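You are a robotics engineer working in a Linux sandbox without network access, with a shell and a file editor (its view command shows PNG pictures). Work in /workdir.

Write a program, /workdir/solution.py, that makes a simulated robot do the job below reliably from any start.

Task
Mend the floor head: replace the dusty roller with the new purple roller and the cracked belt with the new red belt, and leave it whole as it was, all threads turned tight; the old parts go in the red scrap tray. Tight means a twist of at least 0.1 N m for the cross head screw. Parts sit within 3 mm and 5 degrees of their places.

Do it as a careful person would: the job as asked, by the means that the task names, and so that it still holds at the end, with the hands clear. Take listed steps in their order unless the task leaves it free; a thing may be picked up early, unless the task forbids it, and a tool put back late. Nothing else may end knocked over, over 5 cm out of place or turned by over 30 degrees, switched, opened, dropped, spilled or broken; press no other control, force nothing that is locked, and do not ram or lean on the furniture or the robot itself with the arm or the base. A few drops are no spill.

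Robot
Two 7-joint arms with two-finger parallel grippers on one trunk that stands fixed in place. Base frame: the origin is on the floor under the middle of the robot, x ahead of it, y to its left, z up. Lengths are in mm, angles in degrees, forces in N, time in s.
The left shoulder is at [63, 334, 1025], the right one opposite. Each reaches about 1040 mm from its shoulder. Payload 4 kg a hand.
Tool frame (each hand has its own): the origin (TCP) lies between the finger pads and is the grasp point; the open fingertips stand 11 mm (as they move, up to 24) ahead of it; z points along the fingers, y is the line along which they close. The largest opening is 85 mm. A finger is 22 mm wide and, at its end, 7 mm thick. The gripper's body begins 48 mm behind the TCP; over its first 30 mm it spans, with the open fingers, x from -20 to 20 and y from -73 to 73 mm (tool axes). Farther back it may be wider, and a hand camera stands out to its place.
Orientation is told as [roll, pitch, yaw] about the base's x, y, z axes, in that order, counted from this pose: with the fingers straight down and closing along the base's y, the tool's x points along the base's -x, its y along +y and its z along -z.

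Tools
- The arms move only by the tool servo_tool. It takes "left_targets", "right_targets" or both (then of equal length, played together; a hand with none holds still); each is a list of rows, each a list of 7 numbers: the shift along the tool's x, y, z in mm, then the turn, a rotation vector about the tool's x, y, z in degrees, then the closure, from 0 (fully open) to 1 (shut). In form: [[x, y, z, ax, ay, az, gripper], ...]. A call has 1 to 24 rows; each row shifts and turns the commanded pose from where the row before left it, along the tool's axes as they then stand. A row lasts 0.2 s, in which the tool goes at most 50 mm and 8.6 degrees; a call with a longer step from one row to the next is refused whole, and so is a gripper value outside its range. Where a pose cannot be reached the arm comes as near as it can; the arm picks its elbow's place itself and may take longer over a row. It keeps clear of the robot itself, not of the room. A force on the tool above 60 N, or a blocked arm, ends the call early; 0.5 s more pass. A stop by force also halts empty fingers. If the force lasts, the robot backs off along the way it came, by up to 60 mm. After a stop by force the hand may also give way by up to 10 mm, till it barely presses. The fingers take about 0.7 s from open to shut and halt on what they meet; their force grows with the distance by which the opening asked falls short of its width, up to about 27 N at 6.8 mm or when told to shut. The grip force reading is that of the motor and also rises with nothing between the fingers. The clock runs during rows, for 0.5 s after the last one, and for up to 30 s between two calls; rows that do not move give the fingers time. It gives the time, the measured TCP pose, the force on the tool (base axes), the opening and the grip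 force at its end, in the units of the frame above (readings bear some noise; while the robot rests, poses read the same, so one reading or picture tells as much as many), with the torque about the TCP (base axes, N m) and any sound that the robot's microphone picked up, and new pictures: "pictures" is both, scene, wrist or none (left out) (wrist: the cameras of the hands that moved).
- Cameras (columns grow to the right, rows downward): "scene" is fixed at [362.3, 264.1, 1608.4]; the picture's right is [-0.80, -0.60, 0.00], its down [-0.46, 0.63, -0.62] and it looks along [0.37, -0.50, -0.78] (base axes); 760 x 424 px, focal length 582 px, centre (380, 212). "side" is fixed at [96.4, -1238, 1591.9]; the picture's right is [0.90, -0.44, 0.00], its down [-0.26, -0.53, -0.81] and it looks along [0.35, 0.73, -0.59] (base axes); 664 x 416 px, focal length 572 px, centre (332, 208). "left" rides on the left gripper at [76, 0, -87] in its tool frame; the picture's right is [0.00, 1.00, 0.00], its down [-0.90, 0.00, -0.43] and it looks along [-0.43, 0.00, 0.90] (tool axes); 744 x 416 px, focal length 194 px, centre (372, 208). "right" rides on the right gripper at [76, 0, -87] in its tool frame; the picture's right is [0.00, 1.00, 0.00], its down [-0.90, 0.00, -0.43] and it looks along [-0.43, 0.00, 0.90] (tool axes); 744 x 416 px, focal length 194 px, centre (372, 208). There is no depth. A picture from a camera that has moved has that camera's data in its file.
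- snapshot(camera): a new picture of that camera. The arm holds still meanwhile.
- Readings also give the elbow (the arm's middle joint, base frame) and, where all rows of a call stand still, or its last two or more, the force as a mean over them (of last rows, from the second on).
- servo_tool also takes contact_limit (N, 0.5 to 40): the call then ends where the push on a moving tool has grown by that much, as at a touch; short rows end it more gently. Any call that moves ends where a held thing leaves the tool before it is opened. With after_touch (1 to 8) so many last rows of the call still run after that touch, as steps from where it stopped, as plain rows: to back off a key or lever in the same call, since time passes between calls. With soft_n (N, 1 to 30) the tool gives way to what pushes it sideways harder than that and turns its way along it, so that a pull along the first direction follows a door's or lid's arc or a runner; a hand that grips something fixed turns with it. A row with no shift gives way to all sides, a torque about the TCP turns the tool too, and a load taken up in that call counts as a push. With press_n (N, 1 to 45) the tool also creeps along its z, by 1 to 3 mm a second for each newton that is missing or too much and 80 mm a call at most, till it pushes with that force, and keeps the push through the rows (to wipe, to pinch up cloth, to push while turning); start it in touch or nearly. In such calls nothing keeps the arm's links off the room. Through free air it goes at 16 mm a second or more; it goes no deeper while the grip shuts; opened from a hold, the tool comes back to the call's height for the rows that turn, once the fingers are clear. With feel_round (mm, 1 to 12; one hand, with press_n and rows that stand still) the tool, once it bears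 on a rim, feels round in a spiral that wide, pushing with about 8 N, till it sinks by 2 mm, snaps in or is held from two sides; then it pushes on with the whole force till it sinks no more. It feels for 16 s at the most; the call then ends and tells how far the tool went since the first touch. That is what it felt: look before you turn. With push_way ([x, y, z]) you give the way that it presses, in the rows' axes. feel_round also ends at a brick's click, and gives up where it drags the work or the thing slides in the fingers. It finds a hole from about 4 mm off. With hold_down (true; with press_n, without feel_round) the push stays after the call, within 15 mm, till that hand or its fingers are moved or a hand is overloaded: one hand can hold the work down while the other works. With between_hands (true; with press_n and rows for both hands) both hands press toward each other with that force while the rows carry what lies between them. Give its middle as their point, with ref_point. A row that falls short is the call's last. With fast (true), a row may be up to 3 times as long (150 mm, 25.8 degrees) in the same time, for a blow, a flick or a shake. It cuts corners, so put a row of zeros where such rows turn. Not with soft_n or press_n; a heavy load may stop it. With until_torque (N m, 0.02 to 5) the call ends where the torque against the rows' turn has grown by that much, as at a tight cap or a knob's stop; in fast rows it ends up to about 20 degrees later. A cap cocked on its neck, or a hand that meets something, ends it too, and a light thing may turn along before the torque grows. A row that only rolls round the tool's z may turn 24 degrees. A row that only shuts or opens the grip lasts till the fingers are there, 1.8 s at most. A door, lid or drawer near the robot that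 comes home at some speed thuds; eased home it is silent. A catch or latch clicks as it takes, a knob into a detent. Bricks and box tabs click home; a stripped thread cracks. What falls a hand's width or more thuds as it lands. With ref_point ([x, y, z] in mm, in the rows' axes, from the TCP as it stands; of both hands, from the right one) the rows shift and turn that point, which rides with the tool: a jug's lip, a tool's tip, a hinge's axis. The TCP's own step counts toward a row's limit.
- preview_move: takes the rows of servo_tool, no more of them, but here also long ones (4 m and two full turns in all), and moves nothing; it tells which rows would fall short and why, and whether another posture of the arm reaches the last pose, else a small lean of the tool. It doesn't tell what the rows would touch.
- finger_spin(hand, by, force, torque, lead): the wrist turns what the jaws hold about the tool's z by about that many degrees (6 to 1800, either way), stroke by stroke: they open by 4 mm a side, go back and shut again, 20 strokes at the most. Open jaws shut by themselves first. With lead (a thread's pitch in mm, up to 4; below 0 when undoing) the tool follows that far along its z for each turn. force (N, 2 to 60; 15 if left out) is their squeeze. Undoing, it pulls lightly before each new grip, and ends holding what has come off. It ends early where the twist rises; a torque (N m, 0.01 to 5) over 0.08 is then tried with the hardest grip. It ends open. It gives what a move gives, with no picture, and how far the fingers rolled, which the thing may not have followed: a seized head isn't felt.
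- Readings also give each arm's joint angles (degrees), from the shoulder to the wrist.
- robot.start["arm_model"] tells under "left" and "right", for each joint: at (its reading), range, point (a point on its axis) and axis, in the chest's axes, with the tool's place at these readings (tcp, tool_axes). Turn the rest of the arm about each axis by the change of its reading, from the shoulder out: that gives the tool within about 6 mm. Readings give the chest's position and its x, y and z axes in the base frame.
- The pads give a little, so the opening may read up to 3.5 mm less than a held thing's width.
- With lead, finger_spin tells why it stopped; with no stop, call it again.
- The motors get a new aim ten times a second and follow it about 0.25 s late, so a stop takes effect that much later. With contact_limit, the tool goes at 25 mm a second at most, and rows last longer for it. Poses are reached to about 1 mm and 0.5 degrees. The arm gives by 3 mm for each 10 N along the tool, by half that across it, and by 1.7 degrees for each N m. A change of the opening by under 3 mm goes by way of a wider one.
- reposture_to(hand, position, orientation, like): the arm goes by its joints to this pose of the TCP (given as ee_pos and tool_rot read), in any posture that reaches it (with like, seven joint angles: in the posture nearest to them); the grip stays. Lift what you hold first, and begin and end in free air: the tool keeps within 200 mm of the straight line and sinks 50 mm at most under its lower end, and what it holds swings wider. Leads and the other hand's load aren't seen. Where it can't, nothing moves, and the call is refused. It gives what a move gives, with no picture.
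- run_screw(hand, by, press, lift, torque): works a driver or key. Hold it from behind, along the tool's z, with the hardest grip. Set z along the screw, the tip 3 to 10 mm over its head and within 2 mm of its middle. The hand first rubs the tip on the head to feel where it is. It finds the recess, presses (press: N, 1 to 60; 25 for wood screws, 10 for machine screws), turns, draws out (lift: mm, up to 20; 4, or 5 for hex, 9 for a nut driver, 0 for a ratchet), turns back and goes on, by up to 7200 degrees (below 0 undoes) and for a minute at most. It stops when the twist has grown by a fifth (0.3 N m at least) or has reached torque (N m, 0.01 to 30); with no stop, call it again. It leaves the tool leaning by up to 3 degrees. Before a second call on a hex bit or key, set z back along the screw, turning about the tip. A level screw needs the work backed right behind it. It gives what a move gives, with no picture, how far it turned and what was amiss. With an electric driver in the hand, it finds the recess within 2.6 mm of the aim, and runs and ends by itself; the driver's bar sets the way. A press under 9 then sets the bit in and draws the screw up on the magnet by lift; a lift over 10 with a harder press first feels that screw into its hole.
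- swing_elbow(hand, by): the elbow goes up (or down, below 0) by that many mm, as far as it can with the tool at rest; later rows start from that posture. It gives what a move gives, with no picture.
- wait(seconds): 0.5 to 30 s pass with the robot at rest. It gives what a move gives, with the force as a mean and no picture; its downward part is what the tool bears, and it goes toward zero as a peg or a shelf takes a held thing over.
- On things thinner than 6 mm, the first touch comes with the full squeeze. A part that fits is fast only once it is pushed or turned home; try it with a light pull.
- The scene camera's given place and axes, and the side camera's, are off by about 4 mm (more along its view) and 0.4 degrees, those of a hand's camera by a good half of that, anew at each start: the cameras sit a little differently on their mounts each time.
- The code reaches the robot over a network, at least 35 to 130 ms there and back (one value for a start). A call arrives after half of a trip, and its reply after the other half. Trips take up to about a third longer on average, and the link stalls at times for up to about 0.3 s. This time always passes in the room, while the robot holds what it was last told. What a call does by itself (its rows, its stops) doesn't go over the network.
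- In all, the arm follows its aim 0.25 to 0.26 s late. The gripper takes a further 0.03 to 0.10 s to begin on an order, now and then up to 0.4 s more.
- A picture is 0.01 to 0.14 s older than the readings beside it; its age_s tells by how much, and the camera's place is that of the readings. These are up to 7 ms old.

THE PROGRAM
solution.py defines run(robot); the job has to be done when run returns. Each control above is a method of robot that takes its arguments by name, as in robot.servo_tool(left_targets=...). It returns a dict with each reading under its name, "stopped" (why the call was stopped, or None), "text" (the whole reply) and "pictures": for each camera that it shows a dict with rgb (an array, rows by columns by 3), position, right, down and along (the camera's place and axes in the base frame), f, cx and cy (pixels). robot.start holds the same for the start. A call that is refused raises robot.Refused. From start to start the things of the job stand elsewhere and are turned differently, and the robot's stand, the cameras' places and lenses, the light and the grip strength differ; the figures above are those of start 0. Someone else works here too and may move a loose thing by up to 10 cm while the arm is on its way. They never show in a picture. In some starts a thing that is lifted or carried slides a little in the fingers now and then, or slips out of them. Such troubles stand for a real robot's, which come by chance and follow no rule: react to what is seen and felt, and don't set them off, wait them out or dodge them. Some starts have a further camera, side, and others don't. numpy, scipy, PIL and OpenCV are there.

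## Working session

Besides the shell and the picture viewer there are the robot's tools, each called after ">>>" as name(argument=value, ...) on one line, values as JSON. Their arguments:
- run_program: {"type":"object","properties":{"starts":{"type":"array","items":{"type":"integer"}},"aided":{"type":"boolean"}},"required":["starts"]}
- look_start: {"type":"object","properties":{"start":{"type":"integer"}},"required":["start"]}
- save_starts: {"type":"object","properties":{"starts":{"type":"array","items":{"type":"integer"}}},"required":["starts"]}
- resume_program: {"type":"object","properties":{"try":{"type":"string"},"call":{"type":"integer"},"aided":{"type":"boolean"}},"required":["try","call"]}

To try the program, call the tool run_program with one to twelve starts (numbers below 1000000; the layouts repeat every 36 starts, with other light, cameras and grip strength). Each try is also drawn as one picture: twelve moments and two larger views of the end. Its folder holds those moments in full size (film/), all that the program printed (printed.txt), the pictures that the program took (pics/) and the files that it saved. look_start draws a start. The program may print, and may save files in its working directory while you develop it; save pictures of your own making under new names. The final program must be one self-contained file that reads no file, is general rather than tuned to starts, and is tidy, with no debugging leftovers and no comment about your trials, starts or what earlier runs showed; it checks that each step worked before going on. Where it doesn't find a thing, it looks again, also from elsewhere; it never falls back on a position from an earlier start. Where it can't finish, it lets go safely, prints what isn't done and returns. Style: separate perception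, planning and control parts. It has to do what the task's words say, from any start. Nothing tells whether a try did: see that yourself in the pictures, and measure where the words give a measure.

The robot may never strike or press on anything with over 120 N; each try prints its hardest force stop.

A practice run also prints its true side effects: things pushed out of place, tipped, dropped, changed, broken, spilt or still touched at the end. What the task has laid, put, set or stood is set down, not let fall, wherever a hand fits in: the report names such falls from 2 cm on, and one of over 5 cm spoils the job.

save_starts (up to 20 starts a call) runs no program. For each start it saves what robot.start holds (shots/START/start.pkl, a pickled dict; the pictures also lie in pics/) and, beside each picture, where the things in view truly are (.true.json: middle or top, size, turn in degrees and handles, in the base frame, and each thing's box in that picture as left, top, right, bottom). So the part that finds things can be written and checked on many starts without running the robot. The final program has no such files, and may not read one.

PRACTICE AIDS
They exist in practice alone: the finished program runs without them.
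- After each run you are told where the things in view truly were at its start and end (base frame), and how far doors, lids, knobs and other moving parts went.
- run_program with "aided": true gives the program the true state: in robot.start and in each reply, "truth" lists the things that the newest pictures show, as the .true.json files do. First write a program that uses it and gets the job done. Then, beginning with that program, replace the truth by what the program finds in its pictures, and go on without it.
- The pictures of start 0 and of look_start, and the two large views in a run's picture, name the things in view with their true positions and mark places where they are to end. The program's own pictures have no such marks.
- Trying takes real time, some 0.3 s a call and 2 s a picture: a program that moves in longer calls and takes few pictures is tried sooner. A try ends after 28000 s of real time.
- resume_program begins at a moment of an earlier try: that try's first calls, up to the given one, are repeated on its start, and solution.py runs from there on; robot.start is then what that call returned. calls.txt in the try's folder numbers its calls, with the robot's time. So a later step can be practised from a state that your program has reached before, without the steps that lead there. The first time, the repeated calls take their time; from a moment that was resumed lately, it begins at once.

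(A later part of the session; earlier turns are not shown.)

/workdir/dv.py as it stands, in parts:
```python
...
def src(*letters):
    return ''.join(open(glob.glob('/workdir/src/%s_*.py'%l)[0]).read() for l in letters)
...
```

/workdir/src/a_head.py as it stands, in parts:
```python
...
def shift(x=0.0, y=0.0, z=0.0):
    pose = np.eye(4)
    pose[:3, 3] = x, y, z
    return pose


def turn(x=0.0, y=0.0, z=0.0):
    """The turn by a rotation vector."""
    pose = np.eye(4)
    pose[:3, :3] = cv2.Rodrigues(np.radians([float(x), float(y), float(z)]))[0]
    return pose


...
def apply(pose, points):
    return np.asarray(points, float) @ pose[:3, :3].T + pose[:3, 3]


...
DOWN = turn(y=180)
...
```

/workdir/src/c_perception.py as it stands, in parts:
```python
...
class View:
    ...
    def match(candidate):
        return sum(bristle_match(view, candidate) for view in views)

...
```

```bash
cd /workdir && cat > scr.py <<'EOF'
# tip's true miss at each touch-down, from the last truth and the tool's motion since
from dv import *
import re,sys
exec(src(*'ab'))
for run in sys.argv[1:]:
  print(run); T=None; out=[]; S=np.array([(693,-354),(741,-340),(741,-205),(693,-188)])
  for l in open(f'runs/{run}/log.txt'):
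    m=re.match(r'\d+ r \d+ (\w*) (\S+)   (\S+) F (\S+)',l)
    if m:
        r=eval(m[3]); prev=T; T=shift(*eval(m[2]))@turn(z=r[2])@turn(y=r[1])@turn(x=r[0])@DOWN
        if out and m[1] in('c','pp','ppu'):
            for X in ([prev,T] if m[1]=='c' else [T]):
                p=apply(X,tip); d=min((p[:2]-s for s in [*S,*(S-[0,50])]),key=norm); out.append('%.1f,%.1f,%.1f'%(*d,p[2]-788))
    if l.startswith('TIP'):
        q=re.findall(r'\[[^]]*\]',l.split('|')[1])
        if len(q)>1: tip=apply(inv(T),eval(q[1])); out=['']
    if l.startswith('heights'): print(' '.join(out),l.split()[-1]); out=[]
EOF
python scr.py 034_start9 034_start10 034_start12; grep -A12 -m1 TIP runs/034_start12/log.txt | cut -c1-130
```

```text
034_start9
 0.9,-1.9,5.2 0.8,-0.9,-1.1 2.9,-1.2,-2.5 3.6,-1.7,1.1 3.6,-1.7,1.1 True
 1.6,-0.6,5.4 2.6,-1.0,0.3 3.1,-1.6,0.4 2.1,-0.7,-1.2 False
 1.8,0.1,5.4 2.5,0.4,1.3 5.7,0.2,0.2 5.2,0.4,1.9 5.1,0.4,1.8 True
 1.3,-0.1,3.9 1.7,0.7,-0.9 3.7,-0.0,-3.1 4.4,-0.1,0.9 4.4,-0.0,0.9 True
 -1.0,-0.4,5.1 -0.3,0.1,-1.9 1.1,0.0,-2.7 0.8,-0.2,1.5 1.1,-0.4,1.5 True
034_start10
 2.3,-0.3,5.9 1.4,0.2,-0.6 0.8,-0.3,-1.9 1.4,-0.2,1.3 1.4,-0.2,1.3 True
 1.2,-1.3,5.6 2.0,-0.4,-0.6 4.3,-0.5,-2.5 4.0,-0.8,1.8 4.2,-0.9,1.8 True
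 -0.4,-1.1,4.2 -0.7,0.1,-2.2 -0.3,-0.0,-0.8 0.4,-0.0,1.0 0.5,-0.1,1.1 True
 1.5,-0.3,5.3 0.5,-0.5,-1.6 0.7,-0.5,-2.3 0.9,-0.4,1.8 1.1,-0.4,1.8 True
034_start12
 0.8,-0.9,4.7 0.9,0.1,0.3 3.9,1.0,-3.4 2.7,0.0,-3.4 False
 0.1,-0.5,5.7 -0.3,0.3,-1.5 2.3,0.3,-2.0 2.3,0.1,1.7 2.4,0.2,1.7 True
 2.1,-0.9,4.8 2.2,-0.8,-1.0 5.2,-2.8,-1.0 5.5,-2.7,-1.0 False
 0.9,-0.5,4.7 0.4,-0.5,-5.3 2.1,-4.2,-5.4 2.9,-4.8,-5.4 False
 -0.1,0.8,3.1 0.8,2.2,-1.5 2.0,-3.7,-5.7 3.2,-4.4,-5.9 False
 2.6,1.6,4.2 2.9,1.2,-0.8 6.5,-0.7,-3.6 6.3,-0.6,0.7 6.0,-0.6,0.7 True
 3.1,0.3,1.1 3.6,0.4,-0.6 2.3,5.6,-3.3 4.1,-4.0,-6.6 False
TIP [ 622.8 -146.3  798.1] [0.6 0.3 0.1] | T  [624, -147, 847] [624, -147, 798] [0, -0.01, 1]
65 r 11  689.2,-355.5,932.2   -0.4,-56,0.2 F -0.4,0,-2.8 M -0.01,0.04,0 w 42.0 
66 r 2  689.1,-353.7,933.8   -1.1,-55.7,0.8 F 0.2,0.4,-3.7 M 0,0,0 w 42.0 
67 r 2  687.9,-355.3,933.3   -0.4,-55.9,0.7 F 0.2,-0.5,-2.5 M -0.04,0.02,-0.03 w 42.0 
68 r 7 c 687.8,-354.4,928.9   -0.3,-56,0.7 F 0.4,0.2,-2.1 M 0.01,-0.03,-0.04 w 42.0 stopped in row 5 (right hand): touch
69 r 6 pp 688.8,-354.7,925   0.6,-56.8,-0.1 F 0.9,2.5,5.8 M 0.12,-0.21,-0.02 w 42.0 
70 r 20 pp 688.4,-355.7,925.1   0.6,-56.5,0 F 0.6,1.2,5.1 M 0.24,-0.12,0.01 w 42.0 
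heights [-3.3 -3.3] False
71 r 6  688.4,-355.4,943.7   -0.4,-56,0.7 F 0.5,-0.3,-3.1 M 0.01,-0.01,0.01 w 42.0 
72 r 11  618.9,-146.8,941.8   -1,-55.7,0.8 F -0.2,-0.6,-3.8 M 0.05,-0.02,0.01 w 42.0 
73 VIEW 19 right
GAUGE screwdriver [ 623.1 -148.5  799.6] [-0.1  0.  -0.1] d [-0.  -0.2 -1.2] [-0. -0.  0.] 0.76 93 | T [623, -147, 953] -90.0 2 ; 
TIP [ 630.6 -147.   800.3] [-0.2 -3.1 -0.1] | T  [627, -147, 850] [629, -147, 801] [-0.04, 0, 1]
```

```bash
cd /workdir && ls && wc -l src/* && cat src/a_head.py src/b_shapes.py
```

```text
dv.py
ed.py
last.sh
lib0.py
mk.py
mont.py
pics
rect.py
runs
scr.py
shots
solution.py
src
start0
t1.py
t10.py
t11.py
t2.py
t3.py
t4.py
t5.py
t6.py
t7.py
t8.py
t9.py
truth_tab.py
x.py
   88 src/a_head.py
  135 src/b_shapes.py
  276 src/c_perception.py
  196 src/d_planning.py
  151 src/e_control.py
  480 src/f_job.py
   79 src/x_dev.py
 1405 total
"""Mend the floor head: swap its roller and belt, close it and turn its screws tight.

Parts of this file: geometry, shapes of the things, perception, planning, control, the job.
Lengths are in mm, angles in degrees, forces in N. Poses are 4 x 4 matrices in the base frame.
"""
import itertools
from collections import namedtuple

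import cv2
import numpy as np
from numpy.linalg import inv, norm
from scipy import ndimage
from scipy.spatial.transform import Rotation


# ======================================================================================
# Geometry
# ======================================================================================

def shift(x=0.0, y=0.0, z=0.0):
    pose = np.eye(4)
    pose[:3, 3] = x, y, z
    return pose


def turn(x=0.0, y=0.0, z=0.0):
    """The turn by a rotation vector."""
    pose = np.eye(4)
    pose[:3, :3] = cv2.Rodrigues(np.radians([float(x), float(y), float(z)]))[0]
    return pose


def nudge(six):
    return shift(*six[:3]) @ turn(*six[3:])


def place(pose):
    return pose[:3, 3].copy()


def attitude(pose):
    return shift(*-place(pose)) @ pose


def rotvec(pose):
    return Rotation.from_matrix(pose[:3, :3]).as_rotvec(degrees=True)


def heading(pose, axis=0):
    return np.degrees(np.arctan2(pose[1, axis], pose[0, axis]))


def apply(pose, points):
    return np.asarray(points, float) @ pose[:3, :3].T + pose[:3, 3]


def apart(a, b):
    """The distance and the angle between two poses."""
    return norm(place(a) - place(b)), norm(rotvec(inv(a) @ b))


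DOWN = turn(y=180)
WRIST_SEAM = -25.0


def lean_and_yaw(pose):
    """Split a tool attitude into a level rotation vector and a yaw that never crosses the wrist's stop."""
    axis = np.cross([0, 0, -1], pose[:3, 2])
    lean = axis / max(norm(axis), 1e-9) * np.degrees(np.arctan2(norm(axis), -pose[2, 2]))
    yaw = heading(turn(*-lean) @ attitude(pose) @ DOWN)
    return lean, (yaw - WRIST_SEAM) % 360 + WRIST_SEAM


def between(a, b, share):
    """The tool pose at a share of the way from a to b."""
    (lean_a, yaw_a), (lean_b, yaw_b) = lean_and_yaw(a), lean_and_yaw(b)
    return (shift(*(place(a) + share * (place(b) - place(a)))) @ turn(*(lean_a + share * (lean_b - lean_a)))
            @ turn(z=yaw_a + share * (yaw_b - yaw_a)) @ DOWN)


def steps(a, b, length, angle):
    """Tool poses from a (left out) to b, no more than a length and an angle apart."""
    (lean_a, yaw_a), (lean_b, yaw_b) = lean_and_yaw(a), lean_and_yaw(b)
    swing = norm(lean_b - lean_a) + abs(yaw_b - yaw_a)
    count = max(1, int(np.ceil(max(apart(a, b)[0] / length, swing / angle))))
    return [between(a, b, (i + 1) / count) for i in range(count)]


# ======================================================================================
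# Shapes of the things, each in its own frame
# ======================================================================================

Box = namedtuple("Box", "pose half")
Patch = namedtuple("Patch", "colour parts")
# colour gives a thing away, shape is its coloured patches, screens are its parts that may hide them,
# solids stand for it in clearance checks and rests are the poses in which it can lie on a level.
Kind = namedtuple("Kind", "name colour shape screens solids rests")


def box(x, y, z, frame=np.eye(4)):
    low, high = np.sort([x, y, z]).T
    return Box(frame @ shift(*(low + high) / 2), (high - low) / 2)


def moved(boxes, pose):
    return [Box(pose @ solid.pose, solid.half) for solid in boxes]


def corners(solid):
    return apply(solid.pose, np.array(list(itertools.product((-1, 1), repeat=3))) * solid.half)


def rounded(half_x, half_y, radius, z):
    """The corners of an upright prism with rounded edges."""
    angles = np.radians(np.arange(7.5, 360, 15))
    ring = np.c_[np.cos(angles), np.sin(angles)]
    ring = np.sign(ring) * [half_x - radius, half_y - radius] + radius * ring
    return np.array([[*point, height] for height in z for point in ring])


FULL_OPENING = 85.0
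FINGERTIP = 24.0
CAMERA_ON_HAND = np.array([76.0, 0.0, -87.0])


def hand_boxes(opening):
    """The hand in its tool frame; the fingers come first."""
    half, back = opening / 2, 13 * (opening / FULL_OPENING) ** 3
    knuckle = np.array([half + 20, -16 - back])
    link = np.array([62, -65]) - knuckle
    boxes = []
    for side in (turn(), turn(z=180)):
        boxes += [box((-11, 11), (half, half + 7), (18 - back, FINGERTIP - back), side),
                  box((-11, 11), (half, half + 13), (-12 - back, 18 - back), side),
                  box((-19, 19), (half, half + 23), (-50, -12 - back), side),
                  box((-15, 15), (0, norm(link)), (-22, 4),
                      side @ shift(0, *knuckle) @ turn(x=np.degrees(np.arctan2(link[1], link[0]))))]
    return boxes + [box((-18, 18), (-45, 45), (-90, -54)), box((-37, 37), (-45, 45), (-90, -65)),
                    box((-45, 45), (-45, 45), (-330, -90)),
                    box((-62, -40), (-18, 18), (-120, -85)), box((45, 100), (-25, 25), (-125, -85)),
                    box((35, 80), (-45, 45), (-175, -125))]


def belt_segments():
    """The belt round its two pulleys: the small one is at +x, and y runs along their axes."""
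    sections = []
    for middle, radius, angles in ((-28.3, 15.5, np.linspace(84, 276, 9)), (35.3, 8.8, np.linspace(-84, 84, 6))):
        sections += [[[middle + r * np.cos(angle), y, r * np.sin(angle)] for r in (radius - 2.7, radius) for y in (-4.5, 4.5)]
                     for angle in np.radians(angles)]
    return [np.array(a + b) for a, b in zip(sections, sections[1:] + sections[:1])]


def bristle_tufts(row):
    """The tufts of one of the roller's three V-shaped rows: white, yellow, green."""
    along = np.arange(-78.0, 79, 6)
    angles = np.radians(58.5 + 120 * row - 1.5 * np.abs(along))
    return np.c_[15.5 * np.sin(angles), along, 15.5 * np.cos(angles)]


# The head's frame lies in the middle of the housing's top; its y points to the belt, its x to the wheels.
HEAD_HEIGHT = 60.0
PLATE_SEAT = shift(30.5, -3, 0)
COVER_SEAT = shift(0, 124.6, 0)
ROLLER_SEAT = shift(-38, 2.2, -20)
BELT_SEAT = shift(-9.5, 119, -20)
SCREW_HEADS = np.array([[8.0, -86, 8], [56, -72, 8], [56, 63, 8], [8, 80, 8]])
DRIVER_TIP = np.array([0.0, 0.0, -136.0])
BIT_POINT = 2.2
DRIVER_BAR = np.array([0.0, 0.0, -34.0])
ROLLER_WIDTH = 37.0

PLATE = Kind(
    "sole plate", "red",
    [Patch("red", [corners(box((-42.4, -39.5), (-78.4, 90.6), (5.1, 7)))])],
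    [box((-8.5, 8.5), (-23.5, 23.5), (0, 17.5))],
    [box((-99, 38), (-97, 113), (-10, 12)), box((-8, 8), (-23, 23), (0, 17))],
    [shift(z=4), shift(z=HEAD_HEIGHT)])
COVER = Kind(
    "belt cover", "yellow",
    [Patch("yellowish", [corners(box((-67.7, 67.7), (-23.1, 18.1), (-42.4, 2.5))),
                         corners(box((-18, 18), (-6, 6), (0, 13.8)))])],
    [],
    [box((-68, 68), (-23, 18), (-42, 3)), box((-18, 18), (-6, 6), (0, 14))],
    [shift(z=42), shift(z=HEAD_HEIGHT)])
HEAD = Kind(
    "floor head", "yellow",
    [Patch("yellowish", [apply(COVER_SEAT, part) for part in COVER.shape[0].parts]),
     Patch("red", [apply(PLATE_SEAT, part) for part in PLATE.shape[0].parts])],
    [box((-69, 69), (-101, 104), (-50, 1)), box((-9, 9), (90, 113), (0, 8)), box((-69, 69), (95, 104), (0, 5)),
     *moved(PLATE.screens, PLATE_SEAT)],
    [box((-68, 68), (-100, 101), (-60, 0)), box((-56, 50), (101, 126), (-60, -6)),
     box((70, 122), (-69, -55), (-50, 4)), box((70, 122), (55, 69), (-50, 4)), box((68, 102), (-55, 55), (-40, -5)),
     box((68, 142), (-22, 22), (-45, 0))],
    [shift(z=HEAD_HEIGHT)])
ROLLER = Kind(
    "new roller", "purple",
    [Patch("purple", [apply(turn(x=90), rounded(12, 12, 12, (-84.6, 84.6)))])],
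    [],
    [box((-17, 17), (-97, 123), (-17, 17))],
    [shift(z=20) @ turn(z=90)])
BELT = Kind(
    "new belt", "red",
    [Patch("red", belt_segments())],
    [],
    [box((-44, 44), (-4.5, 4.5), (-14, 14))],
    [shift(z=4.5) @ turn(x=90), shift(z=12.4) @ turn(y=6.3), shift(z=21)])
DRIVER = Kind(
    "screwdriver", "red",
    [Patch("red", [np.vstack([rounded(20, 20.3, 5.4, (-20, 81)), rounded(17, 17.3, 2, (-23, 84))])])],
    [],
    [box((-21, 21), (-21, 21), (-48, 84)), box((-3, 3), (-3, 3), (-136, -48))],
    [shift(z=142)])
DRIVER_STAND = box((-35, 35), (-50, 50), (-142, -72))
OLD_ROLLER = ROLLER._replace(name="dusty roller")
OLD_BELT = BELT._replace(name="cracked belt")
TRAY = Kind(
    "scrap tray", "red",
    [Patch("red", [np.vstack([rounded(127.5, 55, 8, (24,)), rounded(124.5, 52, 8, (0,))])])],
    [],
    [box((-128, 128), (-55, 55), (0, 24))],
    [shift()])
```

```bash
cd /workdir && cat src/c_perception.py
```

```text
# ======================================================================================
# Perception
# ======================================================================================

Fit = namedtuple("Fit", "pose share count")

# For each colour: a mix of the channels that falls across the thing's outline, and a test for its pixels.
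COLOURS = {
    "red": ((1, -2, 1), lambda r, g, b: (r - np.maximum(g, b) > 0.25 * r + 4) & (r - 2 * g + b > 0.2 * r)),
    "yellow": ((0, 1, -1), lambda r, g, b: (g - b > 0.5 * g + 4) & (g > 0.66 * r) & (g < 1.05 * r)),
    "yellowish": ((0, 1, -1), lambda r, g, b: (g - b > 0.2 * g + 4) & (g > 0.6 * r) & (g < 1.05 * r)),
    "purple": ((1, -2, 1), lambda r, g, b: (b - g > 0.3 * b + 4) & (r - g > 0.08 * b) & (b > r)),
    "green": ((-1, 2, -1), lambda r, g, b: (g - r > 0.3 * g + 3) & (g - b > 0.15 * g)),
}


class View:
    """A hand camera's picture with the camera's pose and the boxes that may stand in its way."""

    def __init__(self, picture, hand, blockers):
        rgb = picture["rgb"].astype(np.float32)
        self.told = np.eye(4)
        self.told[:3] = np.column_stack([picture[key] for key in ("right", "down", "along", "position")])
        self.focal, self.centre = picture["f"], np.array([picture["cx"], picture["cy"]]) - 0.5
        self.size = np.array(rgb.shape[1::-1])
        self.hand, self.blockers = hand, blockers
        bright = rgb.max(2)
        greys = rgb[(np.ptp(rgb, axis=2) < 0.25 * bright) & (bright > 60) & (bright < 250)]
        cast = np.median(greys / greys.mean(1, keepdims=True), axis=0) if len(greys) else np.ones(3, np.float32)
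        self.rgb = cv2.GaussianBlur(rgb / cast, (0, 0), 0.6)
        self.layers = {}

    @property
    def camera(self):
        return self.hand.base_fix @ self.told @ self.hand.mount_fix

    def layer(self, colour):
        """The colour's contrast picture and its mask."""
        if colour not in self.layers:
            mix, test = COLOURS[colour]
            self.layers[colour] = self.rgb @ np.float32(mix), test(*cv2.split(self.rgb)).astype(np.float32)
        return self.layers[colour]

    def project(self, points):
        local = apply(inv(self.camera), points)
        return self.centre + self.focal * local[..., :2] / np.maximum(local[..., 2:], 5.0)

    def on_level(self, pixels, height):
        rays = np.c_[(pixels - self.centre) / self.focal, np.ones(len(pixels))] @ self.camera[:3, :3].T
        return place(self.camera) + rays * (height - self.camera[2, 3]) / np.minimum(rays[:, 2:], -1e-3)

    def shows(self, points, blockers=()):
        """Which of the points lie in the picture with nothing known in front of them."""
        pixels = self.project(points)
        shown = np.all((pixels > 3) & (pixels < self.size - 4), axis=1)
        for solid in [*self.blockers, *blockers]:
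            into = inv(solid.pose)
            eye = apply(into, place(self.camera))
            rays = apply(into, points) - eye + 1e-9
            first, second = (-solid.half - eye) / rays, (solid.half - eye) / rays
            enter, leave = np.minimum(first, second).max(1), np.maximum(first, second).min(1)
            shown &= ~((enter < leave) & (enter < 1) & (enter > 0))
        return shown


def sample(picture, pixels):
    pixels = np.float32(pixels)
    return cv2.remap(picture, pixels[..., 0], pixels[..., 1], cv2.INTER_LINEAR, borderMode=cv2.BORDER_REPLICATE)


def draw(view, parts, pose, zoom=1):
    """The silhouette of convex parts, and the corners round each part's own outline."""
    canvas = np.zeros(view.size[::-1] * zoom, np.uint8)
    pixels = np.float32(view.project(apply(pose, np.concatenate(parts))))
    rims = []
    for part, spots in zip(parts, np.split(pixels, np.cumsum([len(part) for part in parts]))):
        rim = cv2.convexHull(spots, returnPoints=False)[:, 0]
        cv2.fillConvexPoly(canvas, np.int32(np.round(spots[rim] * zoom * 16)), 1, shift=4)
        rims.append(part[rim])
    return canvas, rims


def outline(view, parts, pose, blockers):
    """Points of a thing that lie on its visible silhouette, and their outward directions in the picture."""
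    canvas, rims = draw(view, parts, pose, zoom=2)
    starts, ends = np.concatenate(rims), np.concatenate([np.roll(rim, -1, axis=0) for rim in rims])
    runs = view.project(apply(pose, ends)) - view.project(apply(pose, starts))
    lengths = np.clip(norm(runs, axis=1), 1e-6, 400)
    marks = np.interp(np.arange(1, lengths.sum(), 2.0), np.append(0, np.cumsum(lengths)), np.arange(len(runs) + 1))
    edge = np.minimum(marks.astype(int), len(runs) - 1)
    points = starts[edge] + (marks - edge)[:, None] * (ends - starts)[edge]
    normals = (runs[:, ::-1] * [1, -1] / np.maximum(norm(runs, axis=1), 1e-6)[:, None])[edge]
    shown = view.shows(apply(pose, points), blockers)
    points, normals = points[shown], normals[shown]
    beside = view.project(apply(pose, points))[:, None] + normals[:, None] * [[1.0], [2.5]]
    beside = np.int32(np.round(2 * beside))
    free = ~canvas[beside[..., 1], beside[..., 0]].any(1)
    return points[free], normals[free]


def edge_offsets(view, colour, pixels, normals, reach):
    """How far along each normal the colour ends; nan where it does not."""
    contrast, mask = view.layer(colour)
    along = np.arange(-reach - 2.5, reach + 2.6, 0.5)
    lines = pixels[:, None] + along[:, None] * normals[:, None]
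    profile, inside = sample(contrast, lines), sample(mask, lines)
    fall = profile[:, 3:-5] - profile[:, 5:-3]
    before, here, after = fall[:, :-2], fall[:, 1:-1], fall[:, 2:]
    usable = (here >= before) & (here >= after) & (here > 4) & (inside[:, 3:-7] > 0.3) & (inside[:, 10:] < 0.5)
    best = np.argmax(usable * np.sqrt(np.abs(here)) * np.exp(-(along[5:-5] / reach) ** 2), axis=1)
    pick = np.arange(len(best)), best
    peak = 0.25 * (before[pick] - after[pick]) / np.minimum(before[pick] - 2 * here[pick] + after[pick], -1e-6)
    return np.where(usable[pick], along[5:-5][best] + peak, np.nan)


def outline_errors(view, shape, pose, blockers, reach):
    """The outline's errors in pixels, and their slopes by the thing's pose and by the camera's mount."""
    errors, slopes = [np.zeros(0)], [np.zeros((0, 12))]
    to_camera = inv(view.camera) @ pose
    for patch in shape:
        points, normals = outline(view, patch.parts, pose, blockers)
        if len(points):
            errors.append(edge_offsets(view, patch.colour, view.project(apply(pose, points)), normals, reach))
            local = apply(to_camera, points)
            grade = np.c_[normals, -(normals * local[:, :2]).sum(1) / local[:, 2]] * view.focal / local[:, 2:]
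            own = grade @ to_camera[:3, :3]
            slopes.append(np.c_[own, np.radians(np.cross(points, own)), -grade, np.radians(np.cross(grade, local))])
    return np.concatenate(errors), np.concatenate(slopes)


def fit(views, kind, pose, spread, blockers=(), reach=10, calibrate=False):
    """Lay a thing's outline on the colour edges in the views.

    spread tells how far each of the six freedoms may leave the first guess.
    calibrate corrects the camera's mount as well.
    """
    hand, guess = views[0].hand, pose
    stiffness = 1 / np.maximum([*spread, *np.multiply(calibrate, [2.5, 2.5, 2.5, 0.25, 0.25, 0.25])], 1e-4) ** 2
    for span in (reach, reach, reach, 0.6 * reach, 0.6 * reach, 3, 3, 2, 2, 2):
        span = max(2, round(span))
        found = [outline_errors(view, kind.shape, pose, [*blockers, *moved(kind.screens, pose)], span) for view in views]
        errors, slopes = map(np.concatenate, zip(*found))
        seen = ~np.isnan(errors)
        weighted = slopes[seen].T / (1 + (errors[seen] / (0.4 * span)) ** 2) ** 2
        gone = inv(guess) @ pose
        drift = np.concatenate([place(gone), rotvec(gone), place(hand.mount_fix), rotvec(hand.mount_fix)])
        drift[6:] *= calibrate
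        step = np.linalg.solve(weighted @ slopes[seen] + np.diag(stiffness), weighted @ errors[seen] - stiffness * drift)
        pose = pose @ nudge(step[:6])
        if calibrate:
            hand.mount_fix = hand.mount_fix @ nudge(step[6:])
    count = int((np.abs(errors[seen]) < 1.2).sum())
    return Fit(pose, count / max(len(errors), 1), count)


def merit(found):
    return found.count * found.share ** 2


def convincing(found):
    return found is not None and found.share > 0.5 and found.count > 50


def blobs(view, colour):
    """The pixels of each patch of a colour; small gaps are bridged."""
    mask = view.layer(colour)[1] > 0
    labels, count = ndimage.label(ndimage.binary_dilation(mask, iterations=3 if colour == "purple" else 1))
    patches = [np.argwhere(mask & (labels == label))[:, ::-1] for label in range(1, count + 1)]
    return [pixels[::1 + len(pixels) // 400] for pixels in patches if len(pixels) > 40]


def overlap(view, patch, pose):
    """How well a patch's silhouette covers its colour and nothing more, from 0 to 1."""
    if not view.shows(apply(pose, [np.concatenate(patch.parts).mean(0)]))[0]:
        return 0.0
    canvas = draw(view, patch.parts, pose)[0]
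    left, top, width, height = cv2.boundingRect(canvas)
    window = np.s_[max(top - 8, 0):top + height + 8, max(left - 8, 0):left + width + 8]
    drawn, seen = (cv2.GaussianBlur(np.float32(layer[window]), (0, 0), 2)
                   for layer in (canvas, view.layer(patch.colour)[1]))
    return np.minimum(drawn, seen).sum() / (np.maximum(drawn, seen)[drawn > 1e-3].sum() + 50)


def guesses(view, kind, level):
    """Poses in which a thing that lies on a level would give rise to a blob of the view."""
    points = np.concatenate(kind.shape[0].parts)
    middle, length = (points.min(0) + points.max(0)) / 2, np.ptp(points, axis=0).max()
    for pixels, rest in itertools.product(blobs(view, kind.colour), kind.rests):
        spots = view.on_level(pixels, level + apply(rest, middle)[2])[:, :2]
        centre, sides, angle = cv2.minAreaRect(np.float32(spots))
        if 0.4 * length < max(sides) < 3 * length and norm(centre - view.camera[:2, 3]) < 500:
            for yaw in angle + np.arange(0, 360, 90):
                pose = turn(z=yaw) @ rest
                yield shift(*(centre - apply(pose, middle)[:2]), level) @ pose


def search(views, kind, levels, blockers=()):
    """The best fit of a thing anywhere in the views, or None."""
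    poses = [pose for view in views for level in levels for pose in guesses(view, kind, level)]
    poses.sort(key=lambda pose: -sum(overlap(view, patch, pose) for view in views for patch in kind.shape))
    fits = [fit(views, kind, pose, lying_spread(pose), blockers) for pose in poses[:8]]
    return max(fits, key=merit, default=None)


def lying_spread(pose):
    """The freedoms of a thing that lies on a level, in its own axes."""
    upright = np.abs(pose[2, :3]) > 0.7
    return [*np.where(upright, 5, 20), *np.where(upright, 10, 0.02)]


def bristle_match(view, pose):
    """How well the roller's bristle rows lie on their colours and break up the purple of its body."""
    eye = apply(inv(pose), place(view.camera))[::2]
    purple = view.layer("purple")[0]
    body = np.percentile(sample(purple, view.project(apply(pose, bristle_tufts(0) * [0, 1, 0]))), 70) + 1
    match = 0.0
    for row, colour in enumerate((None, "yellow", "green")):
        tufts = bristle_tufts(row)
        rays = (eye - tufts[:, ::2]) / norm(eye - tufts[:, ::2], axis=1, keepdims=True)
        in_line = np.abs(tufts[:, 0] * rays[:, 1] - tufts[:, 2] * rays[:, 0]) < 11
        in_front = (tufts[:, ::2] * rays).sum(1) > 0
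        shown, pixels = view.shows(apply(pose, tufts)), view.project(apply(pose, tufts))
        match += 2 * (0.6 - np.clip(sample(purple, pixels).ravel() / body, 0, 1))[shown & in_line & in_front].sum()
        if colour:
            match += (sample(view.layer(colour)[1], pixels).ravel() - 0.5)[shown & (in_front | ~in_line)].sum()
    return match


def rolled(views, pose, flips=(0, 180)):
    """Turn a fitted roller end for end and about its axis till its bristle rows match."""
    def match(candidate):
        return sum(bristle_match(view, candidate) for view in views)

    pose = max((pose @ turn(z=flip) @ turn(y=roll) for flip in flips for roll in range(0, 360, 4)), key=match)
    return max((pose @ turn(y=roll) for roll in np.arange(-4, 4.1, 0.5)), key=match)


def aimed_by_bit(view, pose):
    """Swing the held driver's pose about its grip till the bit is where it shows against the yellow cover."""
    along, across = np.meshgrid(np.arange(-13, 22, 0.1), np.arange(-8, 8.1, 0.2), indexing="ij")
    rgb = sample(view.rgb, view.project(apply(pose, DRIVER_TIP + np.dstack([along, across, 0 * along]))))
    yellow = (rgb[..., 1] - rgb[..., 2]) / (rgb[..., 1] + 1)
    steel = yellow < 0.6 * np.percentile(yellow, 70)
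    widths = steel.sum(1)
    full = np.median(widths[-50:])
    narrow = np.flatnonzero(widths < 9)
    if not 15 < full < 50 or not len(narrow):
        return None
    x, y = along[narrow[-1], 0] - BIT_POINT, across[narrow[-1]:][steel[narrow[-1]:]].mean()
    return pose @ turn(*np.degrees(np.array([-y, x]) / DRIVER_TIP[2]))


def locate(views, kind, table, blockers, last):
    """The pose of a thing that lies about, or None; last is where it was last known to be."""
    fits = [search(views, kind, [table], blockers)]
    if last is not None:
        fits.append(fit(views, kind, last, (10, 10, 10, 3, 3 * (kind is not ROLLER), 5), blockers))
    found = max(filter(convincing, fits), key=merit, default=None)
    if found is None:
        return None
    if kind is DRIVER:
        return fit(views, kind, shift(*place(found.pose)), (10, 10, 5, 0, 0, 0), blockers).pose
    return rolled(views, found.pose) if kind is ROLLER else found.pose


def bare_table(views, points, blockers):
    """Which points on the table are free of wood, mats and the like in at least one view."""
    bare = np.zeros(points.shape[:2], bool)
    for view in views:
        rgb = sample(view.rgb, view.project(points))
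        tint = np.ptp(rgb, axis=2)
        plain = (tint < 0.25 * rgb.max(2)) | (rgb[..., 1] - rgb.min(2) < 0.25 * tint)
        bare |= plain & view.shows(points.reshape(-1, 3), blockers).reshape(bare.shape)
    return ndimage.binary_opening(bare)
```

```bash
cd /workdir && cat src/d_planning.py src/e_control.py
```

```text
# ======================================================================================
# Planning
# ======================================================================================

# tool is the tool's pose in the thing's frame; cost ranks grasps that are equally clear.
Grasp = namedtuple("Grasp", "tool opening width cost")

SHOULDERS = {"left": np.array([60.0, 330.0, 1025.0]), "right": np.array([60.0, -330.0, 1025.0])}
WRIST = np.array([0.0, 0.0, -309.5])
ARM_LENGTH = 728.0
CELL = 3.0
MAP_CORNER = np.array([-190.0, -420.0])
MAP_CELLS = (145, 300)
CLUTTER_HEIGHT = 22.0


def overreach(side, tool):
    return max(norm(apply(tool, WRIST) - SHOULDERS[side]) - ARM_LENGTH, 0.0)


def skin(boxes, spacing=14.0):
    """Points all over the faces of boxes."""
    points = []
    for solid in boxes:
        axes = [np.linspace(-1, 1, 2 + int(2 * half / spacing)) for half in solid.half]
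        grid = np.stack(np.meshgrid(*axes), -1).reshape(-1, 3)
        points.append(apply(solid.pose, grid[np.abs(grid).max(1) == 1] * solid.half))
    return np.concatenate(points)


def distance(points, solid):
    """The least distance of points from a box; below zero inside it."""
    beyond = np.abs(apply(inv(solid.pose), points)) - solid.half
    return (norm(np.maximum(beyond, 0), axis=1) + np.minimum(beyond.max(1), 0)).min()


class Bench:
    """What is known of the work place: the head, the things about it and the bare table."""

    def __init__(self, head):
        self.head = head
        self.table = head[2, 3] - HEAD_HEIGHT
        self.fixtures = moved(HEAD.solids, head)
        self.things = {}
        self.tried_grasps = []
        self.room = np.full(MAP_CELLS, 100.0)

    def note(self, kind, pose):
        self.things[kind.name] = kind, pose

    def forget(self, kind):
        self.things.pop(kind.name, None)

    def pose(self, kind):
        return self.things.get(kind.name, (kind, None))[1]

    def map_table(self, views):
        """Note how far each cell of the table is from the nearest one that is not bare."""
        cells = np.moveaxis(np.indices(MAP_CELLS), 0, -1) * CELL + MAP_CORNER
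        points = apply(self.head, np.dstack([cells, np.full(MAP_CELLS, -HEAD_HEIGHT)]))
        bare = bare_table(views, points, self.fixtures)
        self.room = CELL * (ndimage.distance_transform_edt(bare) - ndimage.distance_transform_edt(~bare))

    def room_at(self, points):
        cells = (apply(inv(self.head), points)[..., :2] - MAP_CORNER) / CELL
        return ndimage.map_coordinates(self.room, np.moveaxis(cells, -1, 0), order=1)

    def solids(self, without=None):
        return self.fixtures + [solid for kind, pose in self.things.values() if kind is not without
                                for solid in moved(kind.solids, pose)]

    def backdrop(self):
        """The space behind the work, where leaflets lean, is kept out of."""
        backs = [apply(inv(self.head) @ pose, corners(solid))[:, 0].max()
                 for kind, pose in self.things.values() if kind is not DRIVER for solid in kind.solids]
        frame = self.head @ shift(max([155.0, *backs]), 0, -HEAD_HEIGHT) @ turn(y=20)
        return box((0, 200), (-900, 900), (0, 330), frame)

    def clearance(self, points, without=None):
        return min(distance(points, solid) for solid in self.solids(without) + [self.backdrop()])

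    def route(self, side, start, goal, body):
        """Poses that lead up, across and down to a goal, no higher than the things on the way call for."""
        points, routes = skin(body, 25), []
        for height, detour in itertools.product(range(60, 340, 20), (False, True)):
            stops = [shift(z=max(self.table + height - end[2, 3], 0)) @ end for end in (start, goal)]
            if detour:
                _, y, z = (place(stops[0]) + place(stops[1])) / 2
                stops[1:1] = [shift(self.head[0, 3] - 70, y, z) @ attitude(end) for end in stops]
            tools = stops[:1] + [tool for a, b in zip(stops, stops[1:]) for tool in steps(a, b, 20, 10)]
            swept = np.concatenate([apply(tool, points) for tool in tools])
            gap = min(self.clearance(swept), swept[:, 2].min() - self.table - CLUTTER_HEIGHT, 12)
            gap -= 3 * max(overreach(side, tool) for tool in tools)
            routes.append((gap + 3 * min(gap - 5, 0) - height / 40 - detour / 4, stops + [goal]))
            if gap >= 12:
                break
        return max(routes, key=lambda route: route[0])[1]

    def vantage(self, point, aside, body):
        """A clear pose of the right hand from which its camera looks down on a point."""
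        points = skin(body, 25)
        for back, height in itertools.product((30, 80, 130, 180), (230, 280, 330, 380)):
            tool = (shift(point[0] - back, point[1] + aside, self.table + height) @ turn(y=-back / 10)
                    @ turn(z=20) @ DOWN @ shift(*-CAMERA_ON_HAND))
            if not overreach("right", tool) and self.clearance(apply(tool, points)) > 20:
                break
        return tool

    def ranked(self, kind, pose, grasps):
        """The grasps in reach of the right hand, the clearest and cheapest first."""
        def worth(grasp):
            tool, hand = pose @ grasp.tool, skin(hand_boxes(grasp.opening))
            points = np.concatenate([apply(tool @ shift(z=-back), hand) for back in (0, 30, 60)])
            gap = self.clearance(points, kind)
            room = self.room_at(points[points[:, 2] < self.table + CLUTTER_HEIGHT]).min(initial=4)
            repeats = sum(max(apart(tool, tried)) < 8 for tried in self.tried_grasps)
            return min(gap, 8) / 2 + 2 * min(gap - 2, 0) + max(room, -4) - grasp.cost - 3 * repeats

        return sorted((grasp for grasp in grasps if not overreach("right", pose @ grasp.tool)), key=worth, reverse=True)

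    def meetings(self, tools, giver):
        """Those tool poses that keep a taking hand clear of the giving one and of the bench, the clearest first."""
        def gap(tool):
            points = apply(tool, skin(hand_boxes(28)[8:]))
            return min(self.clearance(points), *(distance(points, solid) for solid in giver))

        return sorted((tool for tool in tools if gap(tool) > 5), key=gap, reverse=True)

    def parking(self, kind, grip, body):
        """Poses on the bare table beside the head where the right hand can leave its load, the best first."""
        taken = [apply(solid.pose, skin([Box(np.eye(4), solid.half * [1, 1, 0])])) for solid in self.solids(kind)]
        taken = cKDTree(np.concatenate(taken)[:, :2])
        footprint = skin([Box(kind.solids[0].pose, kind.solids[0].half * [1, 1, 0])], 10)
        places = []
        for x, y, yaw in itertools.product(range(-170, 131, 10), range(180, 421, 10), (0, -90, 90)):
            pose = self.head @ shift(x, y, -HEAD_HEIGHT) @ turn(z=yaw) @ kind.rests[0]
            points = apply(pose, footprint)
            room = min(self.room_at(points).min(), 145 - apply(inv(self.head), points)[:, 0].max())
            if room > 3 and not overreach("right", pose @ inv(grip)):
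                gap = taken.query(points[:, :2])[0].min()
                if gap > 12:
                    places.append((min(room, 20) + min(gap, 45) - abs(yaw) / 15 - x / 30 + y / 60, pose))
        places.sort(key=lambda entry: -entry[0])
        hand = apply(inv(grip), skin(body))
        return (pose for _, pose in places if self.clearance(apply(pose, hand), kind) > 8)


def belt_grasps(pose):
    """On the faces of a belt that stands; across the loop of one that lies flat, near its balance point."""
    grasps = []
    for pitch, yaw in itertools.product((0, -10, 10, -20, 20, -30, 30), (180, 0)):
        fingers, slope = turn(y=pitch) @ turn(z=yaw) @ DOWN @ shift(z=-FINGERTIP), np.sin(np.radians(pitch))
        if abs(pose[2, 1]) < 0.7:
            tool = turn(x=0 if pose[2, 2] > 0 else 180) @ shift(10, 0, 11 * abs(slope) - 9.5) @ fingers
            grasps.append(Grasp(tool, 20, 9, abs(pitch) / 10 + 3 * (yaw == 0)))
            continue
        level = inv(pose) @ shift(*place(pose)) @ turn(z=heading(pose))
        for along in (-34, -22, -8, 0, 8, 18, 28):
            bite = max(along - 11, -28)
            width, bare_edge = 31 - 0.21 * (bite + 28), 11 * abs(slope) - (bite - along) * slope
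            tool = level @ shift(along, 0, 11 * abs(slope) - 9) @ fingers
            grasps.append(Grasp(tool, width + 9, width, abs(bite + 3) / 8 + bare_edge / 2 + abs(pitch) / 20))
    return grasps


def belt_end_holds(end):
    """Tool poses on the faces of the belt's small end (1) or big end (-1), at a slant that leaves the rest free."""
    return [shift(35 if end > 0 else -30) @ turn(y=90 * end + slant) @ turn(z=yaw) @ DOWN @ shift(z=-FINGERTIP)
            for slant in (-40, 40) for yaw in (0, 180)]


def unrolled(pose):
    """A roller's pose without its roll, and how far its square end blocks are from level."""
    roll = np.degrees(np.arctan2(-pose[2, 0], pose[2, 2]))
    return pose @ turn(y=-roll), (roll + 45) % 90 - 45


def roller_grasps(pose):
    """Round the roller's middle, leaning with its end blocks as far as the table allows."""
    level, roll = unrolled(pose)
    lean = inv(pose) @ level @ shift(y=9) @ turn(y=np.clip(roll, -17, 17))
    return [Grasp(lean @ turn(z=yaw) @ DOWN @ shift(z=-18.5), 50, ROLLER_WIDTH, cost) for yaw, cost in ((90, 0), (270, 2))]


def plate_grasps(_):
    return [Grasp(shift(z=29) @ turn(z=yaw) @ DOWN, 32, 16, cost) for yaw, cost in ((90, 0), (270, 6))]


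def cover_grasps(_):
    return [Grasp(shift(z=27.5) @ turn(z=yaw) @ DOWN, 28, 12, cost) for yaw, cost in ((180, 0), (0, 6))]


def driver_grasps(_):
    return [Grasp(turn(y=-55) @ DOWN @ shift(z=-6), 70, 42, 0)]


# ======================================================================================
# Control
# ======================================================================================

# grip is the held thing's pose in the tool frame.
Load = namedtuple("Load", "kind grip width")


class Setback(Exception):
    """A step did not work; it may be tried again."""


class Link:
    """The robot with its newest readings."""

    def __init__(self, robot):
        self.robot = robot
        self.reply = robot.start

    def ask(self, control, **arguments):
        try:
            return getattr(self.robot, control)(**arguments)
        except self.robot.Refused as refusal:
            raise Setback(f"the robot refused a call ({refusal})") from None

    def act(self, control, **arguments):
        self.reply = self.ask(control, **arguments)
        return self.reply


class Hand:
    """One arm. Its rows are relative to the commanded pose, so that pose is tracked as the aim."""

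    def __init__(self, link, side):
        self.link, self.side = link, side
        self.mount_fix, self.base_fix = np.eye(4), np.eye(4)
        self.aim = self.pose
        self.closure = 1 - min(self.width, FULL_OPENING) / FULL_OPENING
        self.load = None
        self.strained = False

    def reading(self, name):
        return np.array(self.link.reply[f"{self.side}_{name}"], float)

    @property
    def pose(self):
        roll, pitch, yaw = self.reading("tool_rot")
        return self.base_fix @ shift(*self.reading("ee_pos")) @ turn(z=yaw) @ turn(y=pitch) @ turn(x=roll) @ DOWN

    @property
    def width(self):
        return max(float(self.reading("gripper_width")), 0.0)

    @property
    def load_pose(self):
        return self.pose @ self.load.grip

    @load_pose.setter
    def load_pose(self, pose):
        self.load = self.load._replace(grip=inv(self.pose) @ pose)

    @property
    def lost_load(self):
        return self.load is not None and self.width < 0.5 * self.load.width

    def body(self):
        """The hand and its load as boxes in the tool frame."""
        return hand_boxes(self.width) + (moved(self.load.kind.solids, self.load.grip) if self.load else [])

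    def holding_at(self, pose):
        """The tool pose that brings the load to a pose."""
        return pose @ inv(self.load.grip)

    def rows(self, poses):
        moves = [inv(a) @ b for a, b in zip([self.aim] + poses, poses)]
        return {f"{self.side}_targets": [[*map(float, place(move)), *map(float, rotvec(move)), float(self.closure)]
                                         for move in moves]}

    def path(self, targets, pace, swing):
        legs = [steps(a, b, pace, swing) for a, b in zip((self.aim,) + targets, targets) if max(apart(a, b)) > 0.01]
        return list(itertools.chain(*legs)) or [targets[-1]]

    def reaches(self, *targets):
        return "every row is in reach" in self.link.ask("preview_move", **self.rows(self.path(targets, 150, 40)))["text"]

    def play(self, poses, **options):
        """Run up to 24 rows; tell whether they were ended early."""
        start = self.aim
        reply = self.link.act("servo_tool", **self.rows(poses), **options)
        stopped, text = bool(reply["stopped"]), reply["text"]
        if "on the row's line" in text:
            line = [pose for a, b in zip([start] + poses, poses) for pose in [a] + steps(a, b, 0.2, 0.2)]
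            self.aim = min(line, key=lambda pose: np.hypot(*apart(pose, self.pose)))
        elif stopped or "out of reach" in text or "press_n" in options:
            self.aim, self.strained = self.pose, "press_n" in options
        elif self.strained:
            self.aim, self.strained = self.pose, False
        else:
            self.aim = poses[-1]
        if self.load and ("left the tool" in text or self.lost_load):
            raise Setback(f"the {self.load.kind.name} slipped out of the fingers")
        if "out of reach" in text:
            raise Setback(f"the {self.side} arm fell short of a pose")
        if stopped and not options:
            raise Setback(f"the {self.side} arm was stopped ({reply['stopped']})")
        return stopped

    def move(self, *targets, pace=40.0, swing=8.0, touch=None, opening=None, settle=2):
        """Go through poses at a pace in mm a row; with touch (N), stop at a contact and tell whether there was one."""
        if opening is not None:
            self.closure = 1 - opening / FULL_OPENING
        poses = self.path(targets, pace, swing)
        poses += [poses[-1]] * settle
        options = {"contact_limit": touch} if touch else {}
        return any(self.play(poses[i:i + 24], **options) for i in range(0, len(poses), 24))

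    def shove(self, x=0.0, y=0.0, z=0.0, **options):
        """Move along the base's axes."""
        return self.move(shift(x, y, z) @ self.aim, **options)

    def home_in(self, target, **options):
        """Go to a pose and take out what the arm misses it by."""
        if max(apart(self.aim, target)) > 0.05 or options:
            self.move(target, **options)
        for _ in range(2):
            if max(np.divide(apart(self.pose, target), (0.35, 0.15))) > 1:
                self.aim = self.pose
                self.move(target, settle=1)

    def press(self, force, rows, way=(0.0, 0.0, -1.0), **options):
        """Push with a force along a direction of the base frame for some rows."""
        way = [float(part) for part in self.aim[:3, :3].T @ way]
        return self.play([self.aim] * rows, press_n=force, push_way=way, **options)

    def grip(self, kind, pose, width):
        """Shut the fingers on a thing of a known width."""
        self.move(self.aim, opening=0, settle=1)
        if abs(self.width - width) > 3.5:
            raise Setback(f"the fingers missed the {kind.name}")
        self.load = Load(kind, inv(self.pose) @ pose, self.width)

    def spread(self, opening):
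        """Set the opening of empty fingers."""
        if not self.load and abs(self.width - min(opening, FULL_OPENING)) > 1:
            self.move(self.aim, opening=min(opening, FULL_OPENING), settle=0)

    def release(self, opening):
        self.load = None
        self.spread(opening)
```

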